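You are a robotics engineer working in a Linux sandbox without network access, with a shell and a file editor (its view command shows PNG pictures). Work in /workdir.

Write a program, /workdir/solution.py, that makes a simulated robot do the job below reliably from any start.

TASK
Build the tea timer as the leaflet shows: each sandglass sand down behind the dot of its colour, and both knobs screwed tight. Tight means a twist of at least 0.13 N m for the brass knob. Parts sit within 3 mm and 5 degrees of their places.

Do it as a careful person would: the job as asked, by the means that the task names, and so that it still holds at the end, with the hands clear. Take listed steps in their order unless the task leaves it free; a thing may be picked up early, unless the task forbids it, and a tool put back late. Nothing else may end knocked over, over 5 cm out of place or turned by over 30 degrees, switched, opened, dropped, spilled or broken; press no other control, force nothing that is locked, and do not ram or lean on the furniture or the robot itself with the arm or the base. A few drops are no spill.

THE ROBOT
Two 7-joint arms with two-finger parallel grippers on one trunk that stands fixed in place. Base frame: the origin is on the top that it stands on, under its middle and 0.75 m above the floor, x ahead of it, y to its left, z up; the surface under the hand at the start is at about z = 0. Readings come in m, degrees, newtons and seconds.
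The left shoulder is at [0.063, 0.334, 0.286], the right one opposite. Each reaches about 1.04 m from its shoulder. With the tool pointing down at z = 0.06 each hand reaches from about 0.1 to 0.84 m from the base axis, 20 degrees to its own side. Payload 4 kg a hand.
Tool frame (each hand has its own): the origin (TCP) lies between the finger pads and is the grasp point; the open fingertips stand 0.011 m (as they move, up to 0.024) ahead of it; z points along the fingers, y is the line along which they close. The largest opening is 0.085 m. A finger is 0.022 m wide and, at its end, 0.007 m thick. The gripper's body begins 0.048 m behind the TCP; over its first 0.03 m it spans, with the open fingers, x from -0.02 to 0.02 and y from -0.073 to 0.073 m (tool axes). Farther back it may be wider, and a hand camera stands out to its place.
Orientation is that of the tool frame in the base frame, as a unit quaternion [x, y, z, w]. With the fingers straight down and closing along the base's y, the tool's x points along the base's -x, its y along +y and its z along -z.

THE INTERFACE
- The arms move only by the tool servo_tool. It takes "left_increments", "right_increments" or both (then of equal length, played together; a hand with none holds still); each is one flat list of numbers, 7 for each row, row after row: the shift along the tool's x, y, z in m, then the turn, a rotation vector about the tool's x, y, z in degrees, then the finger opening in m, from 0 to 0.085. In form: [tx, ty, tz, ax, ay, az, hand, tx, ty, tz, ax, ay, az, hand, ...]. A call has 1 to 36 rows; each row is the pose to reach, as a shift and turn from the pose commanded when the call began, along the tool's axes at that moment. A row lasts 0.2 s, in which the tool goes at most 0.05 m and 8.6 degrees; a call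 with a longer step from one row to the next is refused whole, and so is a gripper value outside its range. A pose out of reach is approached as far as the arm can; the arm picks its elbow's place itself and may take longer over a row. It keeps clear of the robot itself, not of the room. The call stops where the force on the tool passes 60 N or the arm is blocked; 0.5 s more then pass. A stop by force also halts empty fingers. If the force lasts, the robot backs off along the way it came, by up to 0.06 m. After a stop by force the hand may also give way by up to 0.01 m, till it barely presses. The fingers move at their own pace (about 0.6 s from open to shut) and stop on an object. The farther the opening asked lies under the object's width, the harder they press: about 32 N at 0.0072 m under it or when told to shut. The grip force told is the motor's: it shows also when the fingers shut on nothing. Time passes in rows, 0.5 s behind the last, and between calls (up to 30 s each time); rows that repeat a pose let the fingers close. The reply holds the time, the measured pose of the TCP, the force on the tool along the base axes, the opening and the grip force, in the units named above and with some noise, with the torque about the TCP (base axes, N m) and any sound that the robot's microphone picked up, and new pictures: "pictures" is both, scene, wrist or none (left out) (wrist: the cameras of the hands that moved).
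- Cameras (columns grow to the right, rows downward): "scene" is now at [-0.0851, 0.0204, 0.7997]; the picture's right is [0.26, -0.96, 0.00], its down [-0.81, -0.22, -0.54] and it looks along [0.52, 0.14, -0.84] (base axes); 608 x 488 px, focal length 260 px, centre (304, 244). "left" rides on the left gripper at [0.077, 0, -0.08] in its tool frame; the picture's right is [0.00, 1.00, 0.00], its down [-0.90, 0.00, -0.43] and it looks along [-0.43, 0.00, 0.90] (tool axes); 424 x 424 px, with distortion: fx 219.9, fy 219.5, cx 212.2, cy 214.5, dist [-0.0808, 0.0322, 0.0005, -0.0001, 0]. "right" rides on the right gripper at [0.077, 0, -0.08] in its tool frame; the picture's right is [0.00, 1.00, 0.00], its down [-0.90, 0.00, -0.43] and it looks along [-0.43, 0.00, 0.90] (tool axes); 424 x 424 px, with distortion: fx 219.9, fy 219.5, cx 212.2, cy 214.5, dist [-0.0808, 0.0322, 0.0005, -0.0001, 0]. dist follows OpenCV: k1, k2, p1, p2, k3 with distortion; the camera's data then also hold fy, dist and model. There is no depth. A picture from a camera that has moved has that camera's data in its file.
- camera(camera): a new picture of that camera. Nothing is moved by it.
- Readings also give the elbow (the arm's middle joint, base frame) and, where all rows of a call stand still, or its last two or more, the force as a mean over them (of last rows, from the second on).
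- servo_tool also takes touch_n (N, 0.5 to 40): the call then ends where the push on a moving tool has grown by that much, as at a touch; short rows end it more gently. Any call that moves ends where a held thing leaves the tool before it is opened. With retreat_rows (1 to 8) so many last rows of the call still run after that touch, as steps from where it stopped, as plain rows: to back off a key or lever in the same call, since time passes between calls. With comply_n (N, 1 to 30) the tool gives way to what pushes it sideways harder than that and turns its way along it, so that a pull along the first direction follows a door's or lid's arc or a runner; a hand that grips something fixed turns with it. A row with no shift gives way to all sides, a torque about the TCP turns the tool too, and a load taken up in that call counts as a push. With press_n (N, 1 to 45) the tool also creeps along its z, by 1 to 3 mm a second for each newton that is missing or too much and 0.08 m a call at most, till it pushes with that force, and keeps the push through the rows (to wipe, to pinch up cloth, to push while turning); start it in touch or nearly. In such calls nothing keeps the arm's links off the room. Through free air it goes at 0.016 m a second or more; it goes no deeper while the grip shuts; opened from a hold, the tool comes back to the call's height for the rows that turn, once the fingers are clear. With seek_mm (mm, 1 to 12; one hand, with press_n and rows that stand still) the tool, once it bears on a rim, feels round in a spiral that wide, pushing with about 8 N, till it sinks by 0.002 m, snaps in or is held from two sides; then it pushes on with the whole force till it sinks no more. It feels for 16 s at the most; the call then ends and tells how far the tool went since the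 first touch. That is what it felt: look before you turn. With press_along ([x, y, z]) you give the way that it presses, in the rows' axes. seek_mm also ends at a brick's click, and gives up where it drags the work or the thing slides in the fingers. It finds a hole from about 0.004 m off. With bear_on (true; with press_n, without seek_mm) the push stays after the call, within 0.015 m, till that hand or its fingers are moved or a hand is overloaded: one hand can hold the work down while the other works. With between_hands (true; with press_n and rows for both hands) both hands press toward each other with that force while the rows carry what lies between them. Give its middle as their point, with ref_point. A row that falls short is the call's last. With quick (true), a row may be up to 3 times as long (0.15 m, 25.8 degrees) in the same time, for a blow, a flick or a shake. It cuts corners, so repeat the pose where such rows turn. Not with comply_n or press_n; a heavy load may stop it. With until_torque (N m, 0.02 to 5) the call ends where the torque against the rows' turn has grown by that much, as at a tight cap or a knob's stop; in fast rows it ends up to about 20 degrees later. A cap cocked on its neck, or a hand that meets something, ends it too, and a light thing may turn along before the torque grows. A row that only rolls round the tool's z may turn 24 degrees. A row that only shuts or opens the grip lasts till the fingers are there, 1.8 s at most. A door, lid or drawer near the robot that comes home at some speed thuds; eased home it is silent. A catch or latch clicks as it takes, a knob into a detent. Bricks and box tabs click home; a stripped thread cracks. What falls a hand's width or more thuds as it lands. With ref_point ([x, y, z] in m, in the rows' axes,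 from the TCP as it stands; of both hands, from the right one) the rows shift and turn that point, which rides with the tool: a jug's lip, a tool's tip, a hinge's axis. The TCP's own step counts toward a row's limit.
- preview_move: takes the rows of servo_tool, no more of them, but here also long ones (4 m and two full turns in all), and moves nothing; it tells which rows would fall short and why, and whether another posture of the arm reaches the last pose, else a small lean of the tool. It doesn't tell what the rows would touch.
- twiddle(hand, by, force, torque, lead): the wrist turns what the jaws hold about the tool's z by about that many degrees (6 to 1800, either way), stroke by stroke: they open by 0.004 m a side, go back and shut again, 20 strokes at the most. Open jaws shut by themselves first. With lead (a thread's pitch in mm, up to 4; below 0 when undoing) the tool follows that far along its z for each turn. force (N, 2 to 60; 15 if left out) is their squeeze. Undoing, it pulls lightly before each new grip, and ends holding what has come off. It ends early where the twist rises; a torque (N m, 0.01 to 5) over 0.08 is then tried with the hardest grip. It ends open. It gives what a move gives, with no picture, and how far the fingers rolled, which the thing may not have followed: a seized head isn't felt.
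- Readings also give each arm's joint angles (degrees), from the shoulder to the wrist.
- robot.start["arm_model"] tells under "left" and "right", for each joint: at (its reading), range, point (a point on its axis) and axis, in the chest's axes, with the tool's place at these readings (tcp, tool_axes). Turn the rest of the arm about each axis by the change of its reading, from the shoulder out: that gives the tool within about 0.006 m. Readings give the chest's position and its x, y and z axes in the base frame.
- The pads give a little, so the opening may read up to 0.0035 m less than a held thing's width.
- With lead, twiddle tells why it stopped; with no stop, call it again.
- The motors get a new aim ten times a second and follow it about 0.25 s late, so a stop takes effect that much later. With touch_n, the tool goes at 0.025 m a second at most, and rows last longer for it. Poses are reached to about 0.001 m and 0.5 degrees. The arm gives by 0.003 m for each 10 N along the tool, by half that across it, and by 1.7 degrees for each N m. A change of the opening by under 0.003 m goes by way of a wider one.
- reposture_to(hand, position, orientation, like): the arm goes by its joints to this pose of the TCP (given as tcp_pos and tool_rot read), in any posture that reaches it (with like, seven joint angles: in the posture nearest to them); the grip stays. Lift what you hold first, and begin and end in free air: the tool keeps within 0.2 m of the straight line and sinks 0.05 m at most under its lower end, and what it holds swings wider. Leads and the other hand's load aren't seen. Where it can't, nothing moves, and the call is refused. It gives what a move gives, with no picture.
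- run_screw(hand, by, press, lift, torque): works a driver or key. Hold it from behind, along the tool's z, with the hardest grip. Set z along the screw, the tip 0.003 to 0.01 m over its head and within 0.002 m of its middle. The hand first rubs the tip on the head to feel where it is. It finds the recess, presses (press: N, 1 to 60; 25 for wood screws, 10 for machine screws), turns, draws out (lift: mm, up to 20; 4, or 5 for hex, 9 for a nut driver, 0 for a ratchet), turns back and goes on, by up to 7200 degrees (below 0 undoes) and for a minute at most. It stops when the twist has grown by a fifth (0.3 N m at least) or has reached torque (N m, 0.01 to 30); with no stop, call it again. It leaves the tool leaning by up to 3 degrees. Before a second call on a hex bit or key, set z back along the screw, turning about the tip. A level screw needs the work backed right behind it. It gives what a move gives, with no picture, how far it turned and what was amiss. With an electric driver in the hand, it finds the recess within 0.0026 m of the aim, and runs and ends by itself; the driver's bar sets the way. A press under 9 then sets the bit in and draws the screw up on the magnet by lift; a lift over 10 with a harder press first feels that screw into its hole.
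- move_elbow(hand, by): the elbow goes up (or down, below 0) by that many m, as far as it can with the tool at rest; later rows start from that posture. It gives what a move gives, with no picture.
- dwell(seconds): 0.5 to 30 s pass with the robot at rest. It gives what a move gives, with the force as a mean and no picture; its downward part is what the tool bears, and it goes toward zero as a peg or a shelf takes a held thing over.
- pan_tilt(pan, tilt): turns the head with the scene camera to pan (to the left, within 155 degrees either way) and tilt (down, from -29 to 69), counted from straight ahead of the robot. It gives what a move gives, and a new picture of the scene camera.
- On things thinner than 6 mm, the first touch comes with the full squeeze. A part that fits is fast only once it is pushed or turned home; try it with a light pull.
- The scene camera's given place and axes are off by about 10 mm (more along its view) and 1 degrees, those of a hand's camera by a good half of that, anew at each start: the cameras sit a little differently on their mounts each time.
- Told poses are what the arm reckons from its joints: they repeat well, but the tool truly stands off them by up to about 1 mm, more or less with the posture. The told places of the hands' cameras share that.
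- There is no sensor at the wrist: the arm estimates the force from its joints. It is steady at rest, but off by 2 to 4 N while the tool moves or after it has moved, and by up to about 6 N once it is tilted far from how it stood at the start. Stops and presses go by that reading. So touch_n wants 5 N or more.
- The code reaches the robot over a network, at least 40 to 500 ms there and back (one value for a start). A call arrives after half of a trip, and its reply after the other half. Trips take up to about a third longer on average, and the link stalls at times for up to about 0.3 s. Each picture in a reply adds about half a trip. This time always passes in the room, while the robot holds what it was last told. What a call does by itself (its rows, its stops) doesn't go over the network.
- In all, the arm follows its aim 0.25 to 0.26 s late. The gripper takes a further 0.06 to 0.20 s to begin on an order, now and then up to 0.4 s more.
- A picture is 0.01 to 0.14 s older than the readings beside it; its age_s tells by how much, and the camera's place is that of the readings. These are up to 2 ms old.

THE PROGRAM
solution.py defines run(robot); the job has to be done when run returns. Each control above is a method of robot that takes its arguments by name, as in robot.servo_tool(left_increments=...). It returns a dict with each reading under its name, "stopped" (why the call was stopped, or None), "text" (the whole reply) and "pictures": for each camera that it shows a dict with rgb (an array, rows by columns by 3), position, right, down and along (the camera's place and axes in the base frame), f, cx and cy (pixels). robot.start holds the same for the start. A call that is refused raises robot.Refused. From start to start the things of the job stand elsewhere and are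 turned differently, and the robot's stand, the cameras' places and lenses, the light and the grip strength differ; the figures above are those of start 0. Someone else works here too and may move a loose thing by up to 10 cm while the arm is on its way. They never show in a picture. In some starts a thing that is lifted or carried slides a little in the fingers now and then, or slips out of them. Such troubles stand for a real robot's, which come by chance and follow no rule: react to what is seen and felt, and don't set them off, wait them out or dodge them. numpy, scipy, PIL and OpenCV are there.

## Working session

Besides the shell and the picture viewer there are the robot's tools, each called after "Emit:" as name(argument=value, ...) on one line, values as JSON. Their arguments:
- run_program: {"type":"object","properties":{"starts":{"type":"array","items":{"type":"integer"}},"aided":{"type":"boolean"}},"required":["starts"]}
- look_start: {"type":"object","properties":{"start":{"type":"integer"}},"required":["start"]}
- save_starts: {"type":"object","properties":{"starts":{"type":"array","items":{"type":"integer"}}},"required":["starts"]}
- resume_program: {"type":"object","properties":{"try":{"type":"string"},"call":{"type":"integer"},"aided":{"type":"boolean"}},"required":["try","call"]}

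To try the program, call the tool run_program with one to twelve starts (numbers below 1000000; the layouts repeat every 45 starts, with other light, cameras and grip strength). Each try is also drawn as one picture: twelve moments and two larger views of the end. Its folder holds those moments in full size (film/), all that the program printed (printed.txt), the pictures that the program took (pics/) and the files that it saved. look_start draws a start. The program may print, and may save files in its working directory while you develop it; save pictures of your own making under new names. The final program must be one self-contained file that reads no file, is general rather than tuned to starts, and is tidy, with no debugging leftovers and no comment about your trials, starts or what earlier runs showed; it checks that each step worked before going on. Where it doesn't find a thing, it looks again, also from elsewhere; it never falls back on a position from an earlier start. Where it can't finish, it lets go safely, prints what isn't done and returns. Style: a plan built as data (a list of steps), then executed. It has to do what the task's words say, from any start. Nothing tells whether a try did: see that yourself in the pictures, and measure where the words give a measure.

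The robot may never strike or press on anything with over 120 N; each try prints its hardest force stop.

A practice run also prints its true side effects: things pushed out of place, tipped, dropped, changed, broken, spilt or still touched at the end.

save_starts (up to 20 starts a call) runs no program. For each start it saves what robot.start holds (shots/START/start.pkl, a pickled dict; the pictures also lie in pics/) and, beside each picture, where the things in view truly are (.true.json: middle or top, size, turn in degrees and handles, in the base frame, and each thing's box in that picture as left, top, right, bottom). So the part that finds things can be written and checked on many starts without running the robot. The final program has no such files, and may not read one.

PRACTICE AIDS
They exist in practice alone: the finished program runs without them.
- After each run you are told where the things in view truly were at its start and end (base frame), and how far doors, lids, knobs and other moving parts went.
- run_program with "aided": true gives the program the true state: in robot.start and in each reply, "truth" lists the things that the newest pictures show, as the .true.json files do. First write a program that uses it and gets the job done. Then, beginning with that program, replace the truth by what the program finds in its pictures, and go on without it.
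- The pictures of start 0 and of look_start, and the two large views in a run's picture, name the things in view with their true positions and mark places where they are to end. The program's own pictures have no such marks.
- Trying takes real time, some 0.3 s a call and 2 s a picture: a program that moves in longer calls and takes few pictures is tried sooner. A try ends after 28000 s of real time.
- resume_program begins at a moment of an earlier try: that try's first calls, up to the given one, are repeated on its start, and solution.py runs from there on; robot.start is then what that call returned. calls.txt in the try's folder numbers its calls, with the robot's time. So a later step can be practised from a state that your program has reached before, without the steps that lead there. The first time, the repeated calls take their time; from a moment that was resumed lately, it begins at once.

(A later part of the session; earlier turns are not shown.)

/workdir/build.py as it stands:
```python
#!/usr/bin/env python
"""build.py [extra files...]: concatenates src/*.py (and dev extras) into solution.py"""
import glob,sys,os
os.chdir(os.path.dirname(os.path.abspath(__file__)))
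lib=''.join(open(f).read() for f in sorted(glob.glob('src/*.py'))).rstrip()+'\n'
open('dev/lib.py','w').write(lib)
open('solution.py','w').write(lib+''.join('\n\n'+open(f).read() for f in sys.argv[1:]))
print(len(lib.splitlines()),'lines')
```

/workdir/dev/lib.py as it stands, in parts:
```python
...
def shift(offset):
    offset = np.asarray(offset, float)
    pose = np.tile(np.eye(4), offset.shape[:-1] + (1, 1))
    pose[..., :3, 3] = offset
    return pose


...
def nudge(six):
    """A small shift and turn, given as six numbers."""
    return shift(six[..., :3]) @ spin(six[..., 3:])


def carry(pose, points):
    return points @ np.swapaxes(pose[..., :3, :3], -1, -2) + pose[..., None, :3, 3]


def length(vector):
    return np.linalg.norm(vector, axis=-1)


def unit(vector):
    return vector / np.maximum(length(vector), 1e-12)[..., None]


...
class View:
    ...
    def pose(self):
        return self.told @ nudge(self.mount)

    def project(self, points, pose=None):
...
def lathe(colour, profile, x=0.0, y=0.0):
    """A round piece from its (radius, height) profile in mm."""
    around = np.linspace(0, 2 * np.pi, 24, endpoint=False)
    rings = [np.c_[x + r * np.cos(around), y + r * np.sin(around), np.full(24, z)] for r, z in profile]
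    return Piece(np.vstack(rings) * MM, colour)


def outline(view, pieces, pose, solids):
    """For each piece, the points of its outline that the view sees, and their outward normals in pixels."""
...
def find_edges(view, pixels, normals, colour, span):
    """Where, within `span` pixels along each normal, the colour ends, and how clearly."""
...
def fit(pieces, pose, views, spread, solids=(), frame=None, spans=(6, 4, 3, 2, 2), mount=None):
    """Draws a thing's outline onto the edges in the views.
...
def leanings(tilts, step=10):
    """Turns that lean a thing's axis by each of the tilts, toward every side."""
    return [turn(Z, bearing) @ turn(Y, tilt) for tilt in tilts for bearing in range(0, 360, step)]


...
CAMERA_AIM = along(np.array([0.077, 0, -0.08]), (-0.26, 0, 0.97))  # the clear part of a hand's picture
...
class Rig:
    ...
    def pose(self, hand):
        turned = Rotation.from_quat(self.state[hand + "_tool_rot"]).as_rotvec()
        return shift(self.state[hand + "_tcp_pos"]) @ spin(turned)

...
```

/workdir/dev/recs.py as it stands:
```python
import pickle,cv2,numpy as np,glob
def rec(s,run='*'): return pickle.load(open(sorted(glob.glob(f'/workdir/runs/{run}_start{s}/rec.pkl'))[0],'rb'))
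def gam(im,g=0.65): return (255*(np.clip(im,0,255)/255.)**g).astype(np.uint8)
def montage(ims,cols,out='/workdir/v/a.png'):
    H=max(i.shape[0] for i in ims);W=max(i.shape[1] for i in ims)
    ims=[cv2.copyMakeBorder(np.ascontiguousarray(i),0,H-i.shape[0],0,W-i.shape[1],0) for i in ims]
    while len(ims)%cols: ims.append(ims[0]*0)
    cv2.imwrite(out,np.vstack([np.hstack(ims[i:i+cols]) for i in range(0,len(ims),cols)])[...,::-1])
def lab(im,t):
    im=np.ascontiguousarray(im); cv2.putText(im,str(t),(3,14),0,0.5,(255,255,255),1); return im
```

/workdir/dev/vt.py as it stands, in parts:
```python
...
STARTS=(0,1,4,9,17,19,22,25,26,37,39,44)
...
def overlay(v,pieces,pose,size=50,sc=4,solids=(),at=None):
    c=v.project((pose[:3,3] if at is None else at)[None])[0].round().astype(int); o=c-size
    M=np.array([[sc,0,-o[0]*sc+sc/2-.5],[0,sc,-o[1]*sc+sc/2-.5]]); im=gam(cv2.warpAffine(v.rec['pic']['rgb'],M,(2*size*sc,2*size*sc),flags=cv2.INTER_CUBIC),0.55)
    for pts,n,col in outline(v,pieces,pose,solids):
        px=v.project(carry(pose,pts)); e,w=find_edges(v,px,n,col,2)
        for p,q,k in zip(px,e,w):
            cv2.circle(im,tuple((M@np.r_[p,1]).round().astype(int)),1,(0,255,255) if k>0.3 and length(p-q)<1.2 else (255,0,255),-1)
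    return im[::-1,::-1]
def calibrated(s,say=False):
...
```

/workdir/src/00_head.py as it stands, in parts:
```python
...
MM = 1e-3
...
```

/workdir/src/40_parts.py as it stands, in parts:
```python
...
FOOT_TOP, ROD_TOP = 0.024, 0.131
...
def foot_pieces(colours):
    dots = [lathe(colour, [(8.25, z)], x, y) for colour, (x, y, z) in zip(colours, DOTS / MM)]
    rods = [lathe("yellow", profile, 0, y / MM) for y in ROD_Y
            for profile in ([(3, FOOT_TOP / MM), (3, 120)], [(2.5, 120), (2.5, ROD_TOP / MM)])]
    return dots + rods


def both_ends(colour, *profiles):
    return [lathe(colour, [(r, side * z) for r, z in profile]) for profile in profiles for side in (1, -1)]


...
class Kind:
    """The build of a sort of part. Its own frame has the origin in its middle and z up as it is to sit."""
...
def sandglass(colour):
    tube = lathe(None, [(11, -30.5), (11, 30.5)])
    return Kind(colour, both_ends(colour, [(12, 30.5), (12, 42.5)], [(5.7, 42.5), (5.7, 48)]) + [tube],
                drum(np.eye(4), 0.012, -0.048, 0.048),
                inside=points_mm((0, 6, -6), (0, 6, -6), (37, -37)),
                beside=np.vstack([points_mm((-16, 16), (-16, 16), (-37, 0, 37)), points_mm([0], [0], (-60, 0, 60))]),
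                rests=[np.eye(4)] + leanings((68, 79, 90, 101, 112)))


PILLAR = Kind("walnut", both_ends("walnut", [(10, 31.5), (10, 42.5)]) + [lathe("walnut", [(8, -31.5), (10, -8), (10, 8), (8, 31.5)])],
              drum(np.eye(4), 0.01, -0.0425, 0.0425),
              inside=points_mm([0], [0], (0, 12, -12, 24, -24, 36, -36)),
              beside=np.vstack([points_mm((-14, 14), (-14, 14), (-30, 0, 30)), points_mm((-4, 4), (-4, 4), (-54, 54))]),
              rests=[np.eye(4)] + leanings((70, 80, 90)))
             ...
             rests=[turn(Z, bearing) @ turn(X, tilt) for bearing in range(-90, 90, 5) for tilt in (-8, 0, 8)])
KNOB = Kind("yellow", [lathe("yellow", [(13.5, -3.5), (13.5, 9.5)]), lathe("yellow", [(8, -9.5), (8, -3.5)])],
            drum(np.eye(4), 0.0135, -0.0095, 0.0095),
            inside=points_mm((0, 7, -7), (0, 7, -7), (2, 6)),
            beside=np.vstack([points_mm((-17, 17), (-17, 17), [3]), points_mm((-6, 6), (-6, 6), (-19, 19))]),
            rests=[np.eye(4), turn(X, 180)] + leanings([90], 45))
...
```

View /workdir/v/a.png

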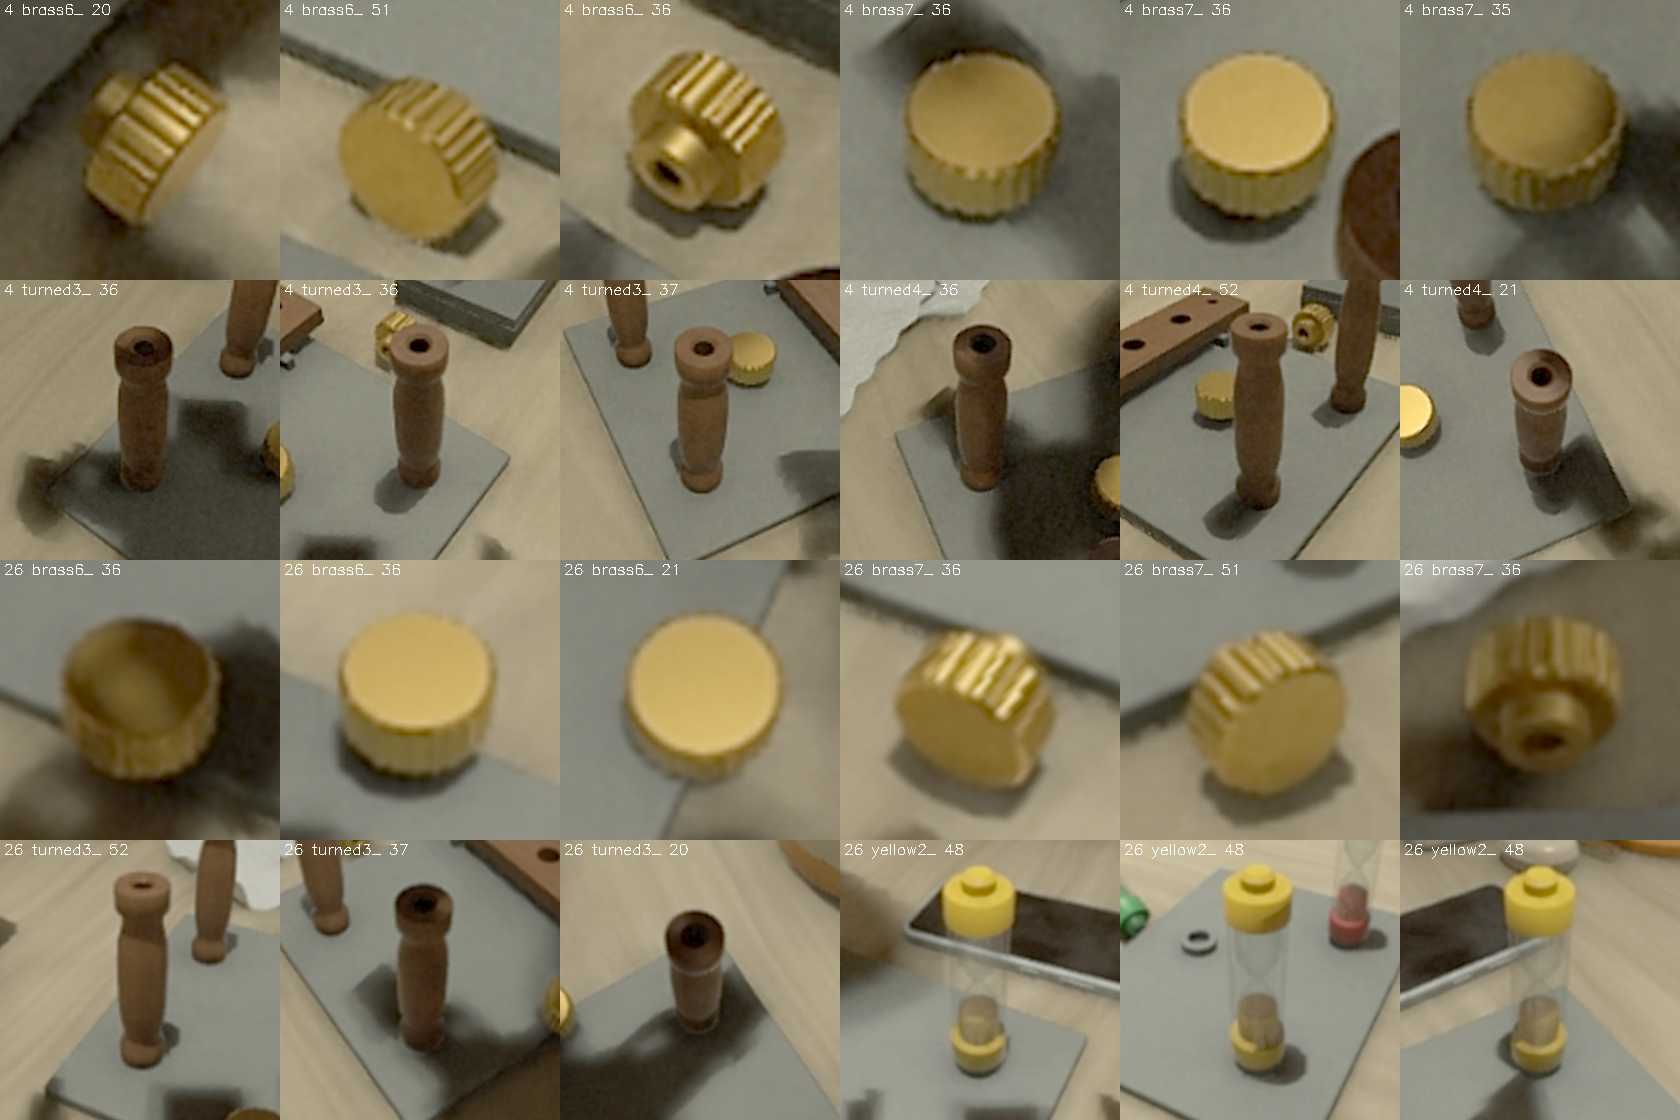

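```bash
cd /workdir/dev && cat > t7.py <<'E'
from vt import *
class C(str): pass
def build(prof):
    out=[]
    for i,(col,p,side) in enumerate(prof):
        c=None
        if col: c=C(col); c.i=i
        out.append(lathe(c,[(r,side*z) for r,z in p]))
    return out
cap=[[12,30.5],[12,42.5]]; nub=[[5.7,42.5],[5.7,48]]
bead=[[7.5,30.5],[9.8,33.5],[9.8,42.5]]; belly=[[7,-30],[9,-17],[9.6,0],[9,17],[7,30]]
head=[[12.5,-2.5],[13.5,-1.5],[13.5,8.5],[12.5,9.5]]; collar=[[7,-9.5],[7,-2.5]]
data={'glass':[],'turned':[],'brass':[]}
for s in STARTS:
    L,V,feet,col=calibrated(s)
    for name in sorted({k[1][:-1] for k in V if '_' in k[1]}):
        vs=[v for k,v in V.items() if k[1][:-1]==name]; kn=name[:-2]
        if kn=='walnut': continue
        aim=vs[-1].tool@CAMERA_AIM; c=aim[:3,3]+0.2*aim[:3,2]
        t=min([t for v in vs for t in v.rec['truth'] if t['name'].startswith(kn) and 'board' not in t['name']],key=lambda t:length(t['centre']-c))
        for v in vs: v.colours={k:x for k,x in v.colours.items() if k=={'turned':'walnut','brass':'yellow'}.get(kn,kn)}; v.rec=None
        data[kn if kn in data else 'glass'].append((kn,vs,t))
for key,profs in(('glass',[cap,nub]),('turned',[bead,belly]),('brass',[head,collar])):
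  poses={}
  for it in range(3):
    idx={}; 
    for p in profs:
        for k in range(len(p)): idx[id(p),k]=len(idx)*2
    n=2*len(idx); H=np.eye(n)*4;g=np.zeros(n); sup=[];dz=[]
    for j,(kn,vs,t) in enumerate(data[key]):
        prof={'glass':[(kn,cap,1),(kn,cap,-1),(kn,nub,1),(kn,nub,-1),(None,[[11,-30.5],[11,30.5]],1)],'turned':[('walnut',bead,1),('walnut',bead,-1),('walnut',belly,1)],'brass':[('yellow',head,1),('yellow',collar,1)]}[key]
        pcs=build(prof)
        if j not in poses:
            if t['tilt']<10: f=fit(pcs,shift(t['centre']),vs,(2,2,2,.3,.3,.3))
            else: f=max((fit(pcs,shift(t['centre'])@r,vs,(2,2,2,10,10,10)) for r in leanings([t['tilt']],20)),key=lambda f:f.support)
        else: f=fit(pcs,poses[j],vs,(2,2,2,*[.3 if t['tilt']<10 else 5]*3),spans=(2,2))
        T=poses[j]=f.pose; sup.append(f.support); dz.append(T[2,3]-t['centre'][2]); A=[];b=[];W=[]
        for i,v in enumerate(vs):
            for P,nn,c in outline(v,pcs,T,()):
                px=v.project(carry(T,P)); e,w=find_edges(v,px,nn,c,2); r=((e-px)*nn).sum(1); row=np.zeros((len(P),n+6+6)); _,p,side=prof[c.i]
                d=lambda Q:((v.project(Q)-px)*nn).sum(1)
                dr=d(carry(T,P+unit(P*(1,1,0))*1e-4))*10; dzz=d(carry(T,P+side*Z*1e-4))*10; zs=[q[1] for q in p]
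                for k in range(len(p)):
                    wk=np.interp(side*P[:,2]*1000,zs,np.eye(len(p))[k]); row[:,idx[id(p),k]]=wk*dr; row[:,idx[id(p),k]+1]=wk*dzz
                sc=[.002,.002,.0006]+[.005 if t['tilt']<10 else .1]*3
                for k in range(6): row[:,n+k]=d(carry(shift(T[:3,3])@nudge(np.eye(6)[k]*sc*1e-3)@shift(-T[:3,3])@T,P))*1e3
                row[:,n+6+2*i:n+8+2*i]=nn*.5; A.append(row);b.append(r);W.append(w/(1+(r/1.)**2)**2)
        A=np.vstack(A);b=np.concatenate(b);W=np.concatenate(W); N=A.T*W@A; N[n:,n:]+=np.eye(12); u=A.T*W@b
        K=N[:n,n:]@np.linalg.inv(N[n:,n:]); H+=N[:n,:n]-K@N[n:,:n]; g+=u[:n]-K@u[n:]
    x=np.linalg.solve(H,g); print(key,np.mean(sup).round(3),'dz',(np.mean(dz)*1000).round(2),[np.round(p,1).tolist() for p in profs])
    for p in profs:
        for k in range(len(p)): p[k][0]+=x[idx[id(p),k]]; p[k][1]+=x[idx[id(p),k]+1]
E
time python t7.py
```

```text
glass 0.751 dz 0.06 [[[12.0, 30.5], [12.0, 42.5]], [[5.7, 42.5], [5.7, 48.0]]]
glass 0.769 dz 0.25 [[[12.0, 30.4], [11.9, 42.2]], [[6.3, 42.5], [5.4, 47.9]]]
glass 0.776 dz 0.37 [[[11.9, 30.3], [11.9, 42.1]], [[6.7, 42.6], [5.2, 47.9]]]
turned 0.591 dz -0.6 [[[7.5, 30.5], [9.8, 33.5], [9.8, 42.5]], [[7.0, -30.0], [9.0, -17.0], [9.6, 0.0], [9.0, 17.0], [7.0, 30.0]]]
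turned 0.628 dz -0.38 [[[7.5, 30.5], [9.5, 34.0], [9.7, 42.4]], [[6.7, -30.0], [8.8, -16.9], [9.3, 0.0], [8.9, 16.9], [6.5, 29.9]]]
turned 0.634 dz -0.23 [[[7.5, 30.5], [9.4, 34.4], [9.6, 42.3]], [[6.6, -29.9], [8.7, -16.8], [9.2, 0.0], [8.9, 16.7], [6.3, 29.9]]]
brass 0.795 dz -1.49 [[[12.5, -2.5], [13.5, -1.5], [13.5, 8.5], [12.5, 9.5]], [[7.0, -9.5], [7.0, -2.5]]]
brass 0.804 dz -1.58 [[[12.7, -2.8], [13.3, -2.1], [13.4, 8.7], [12.6, 9.6]], [[7.0, -9.3], [7.0, -2.5]]]
brass 0.807 dz -1.6 [[[12.8, -2.9], [13.2, -2.4], [13.3, 8.8], [12.6, 9.7]], [[7.0, -9.3], [7.1, -2.5]]]
real	0m37.141s
user	0m35.916s
sys	0m1.298s
```

```bash
cd /workdir/src && python - <<'E'
s=open('40_parts.py').read()
s=s.replace("[(3, FOOT_TOP / MM), (3, 120)], [(2.5, 120), (2.5, ROD_TOP / MM)]","[(2.8, FOOT_TOP / MM), (2.8, 120)], [(2.6, 120), (2.6, ROD_TOP / MM)]")
s=s.replace("[(12, 30.5), (12, 42.5)], [(5.7, 42.5), (5.7, 48)]","[(11.9, 30.4), (11.9, 42.3)], [(6, 42.3), (5.5, 48)]")
s=s.replace('''PILLAR = Kind("walnut", both_ends("walnut", [(10, 31.5), (10, 42.5)]) + [lathe("walnut", [(8, -31.5), (10, -8), (10, 8), (8, 31.5)])],''',
'''PILLAR = Kind("walnut", both_ends("walnut", [(7.5, 30.5), (9.6, 34.3), (9.6, 42.4)])
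              + [lathe("walnut", [(6.5, -30), (8.8, -17), (9.3, 0), (8.8, 17), (6.5, 30)])],''')
s=s.replace('''[lathe("yellow", [(13.5, -3.5), (13.5, 9.5)]), lathe("yellow", [(8, -9.5), (8, -3.5)])]''','''[lathe("yellow", [(12.7, -2.8), (13.3, -2), (13.3, 8.7), (12.6, 9.6)]), lathe("yellow", [(7, -9.4), (7, -2.5)])]''')
open('40_parts.py','w').write(s)
E
cd .. && python build.py && cd dev && cat > t8.py <<'E'
from vt import *
ims=[]
for s,name,kind in((1,'turned3_',PILLAR),(9,'turned4_',PILLAR),(0,'yellow2_',sandglass('yellow')),(26,'yellow2_',sandglass('yellow')),(39,'brass7_',KNOB),(17,'turned3_',PILLAR)):
    L,V,feet,col=calibrated(s); vs=[v for k,v in V.items() if k[1][:-1]==name]
    aim=vs[-1].tool@CAMERA_AIM; c=aim[:3,3]+0.2*aim[:3,2]
    t=min([t for v in vs for t in v.rec['truth'] if t['name'].startswith(name[:-2]) and 'board' not in t['name']],key=lambda t:length(t['centre']-c))
    f=max((fit(kind.pieces,shift(t['centre'])@r,vs,(2,2,2,5,5,5)) for r in (leanings([t['tilt']],20) if t['tilt']>10 else [np.eye(4)])),key=lambda f:f.support); print(s,f.support)
    for v in vs:
        ims.append(overlay(v,kind.pieces,f.pose,46,3)); c=v.project(f.pose[None,:3,3])[0].round().astype(int)
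        m=cv2.resize(np.pad(v.colours[kind.colour],50)[c[1]+4:c[1]+96,c[0]+4:c[0]+96],None,fx=3,fy=3)[::-1,::-1]; ims.append(np.dstack([(m*255).astype(np.uint8)]*3))
montage(ims,6)
E
python t8.py
```

```text
749 lines
1 0.6631529527210293
9 0.7004371784621763
0 0.7518694583115353
26 0.7715833924814792
39 0.6216771247671378
17 0.523862207236713
```

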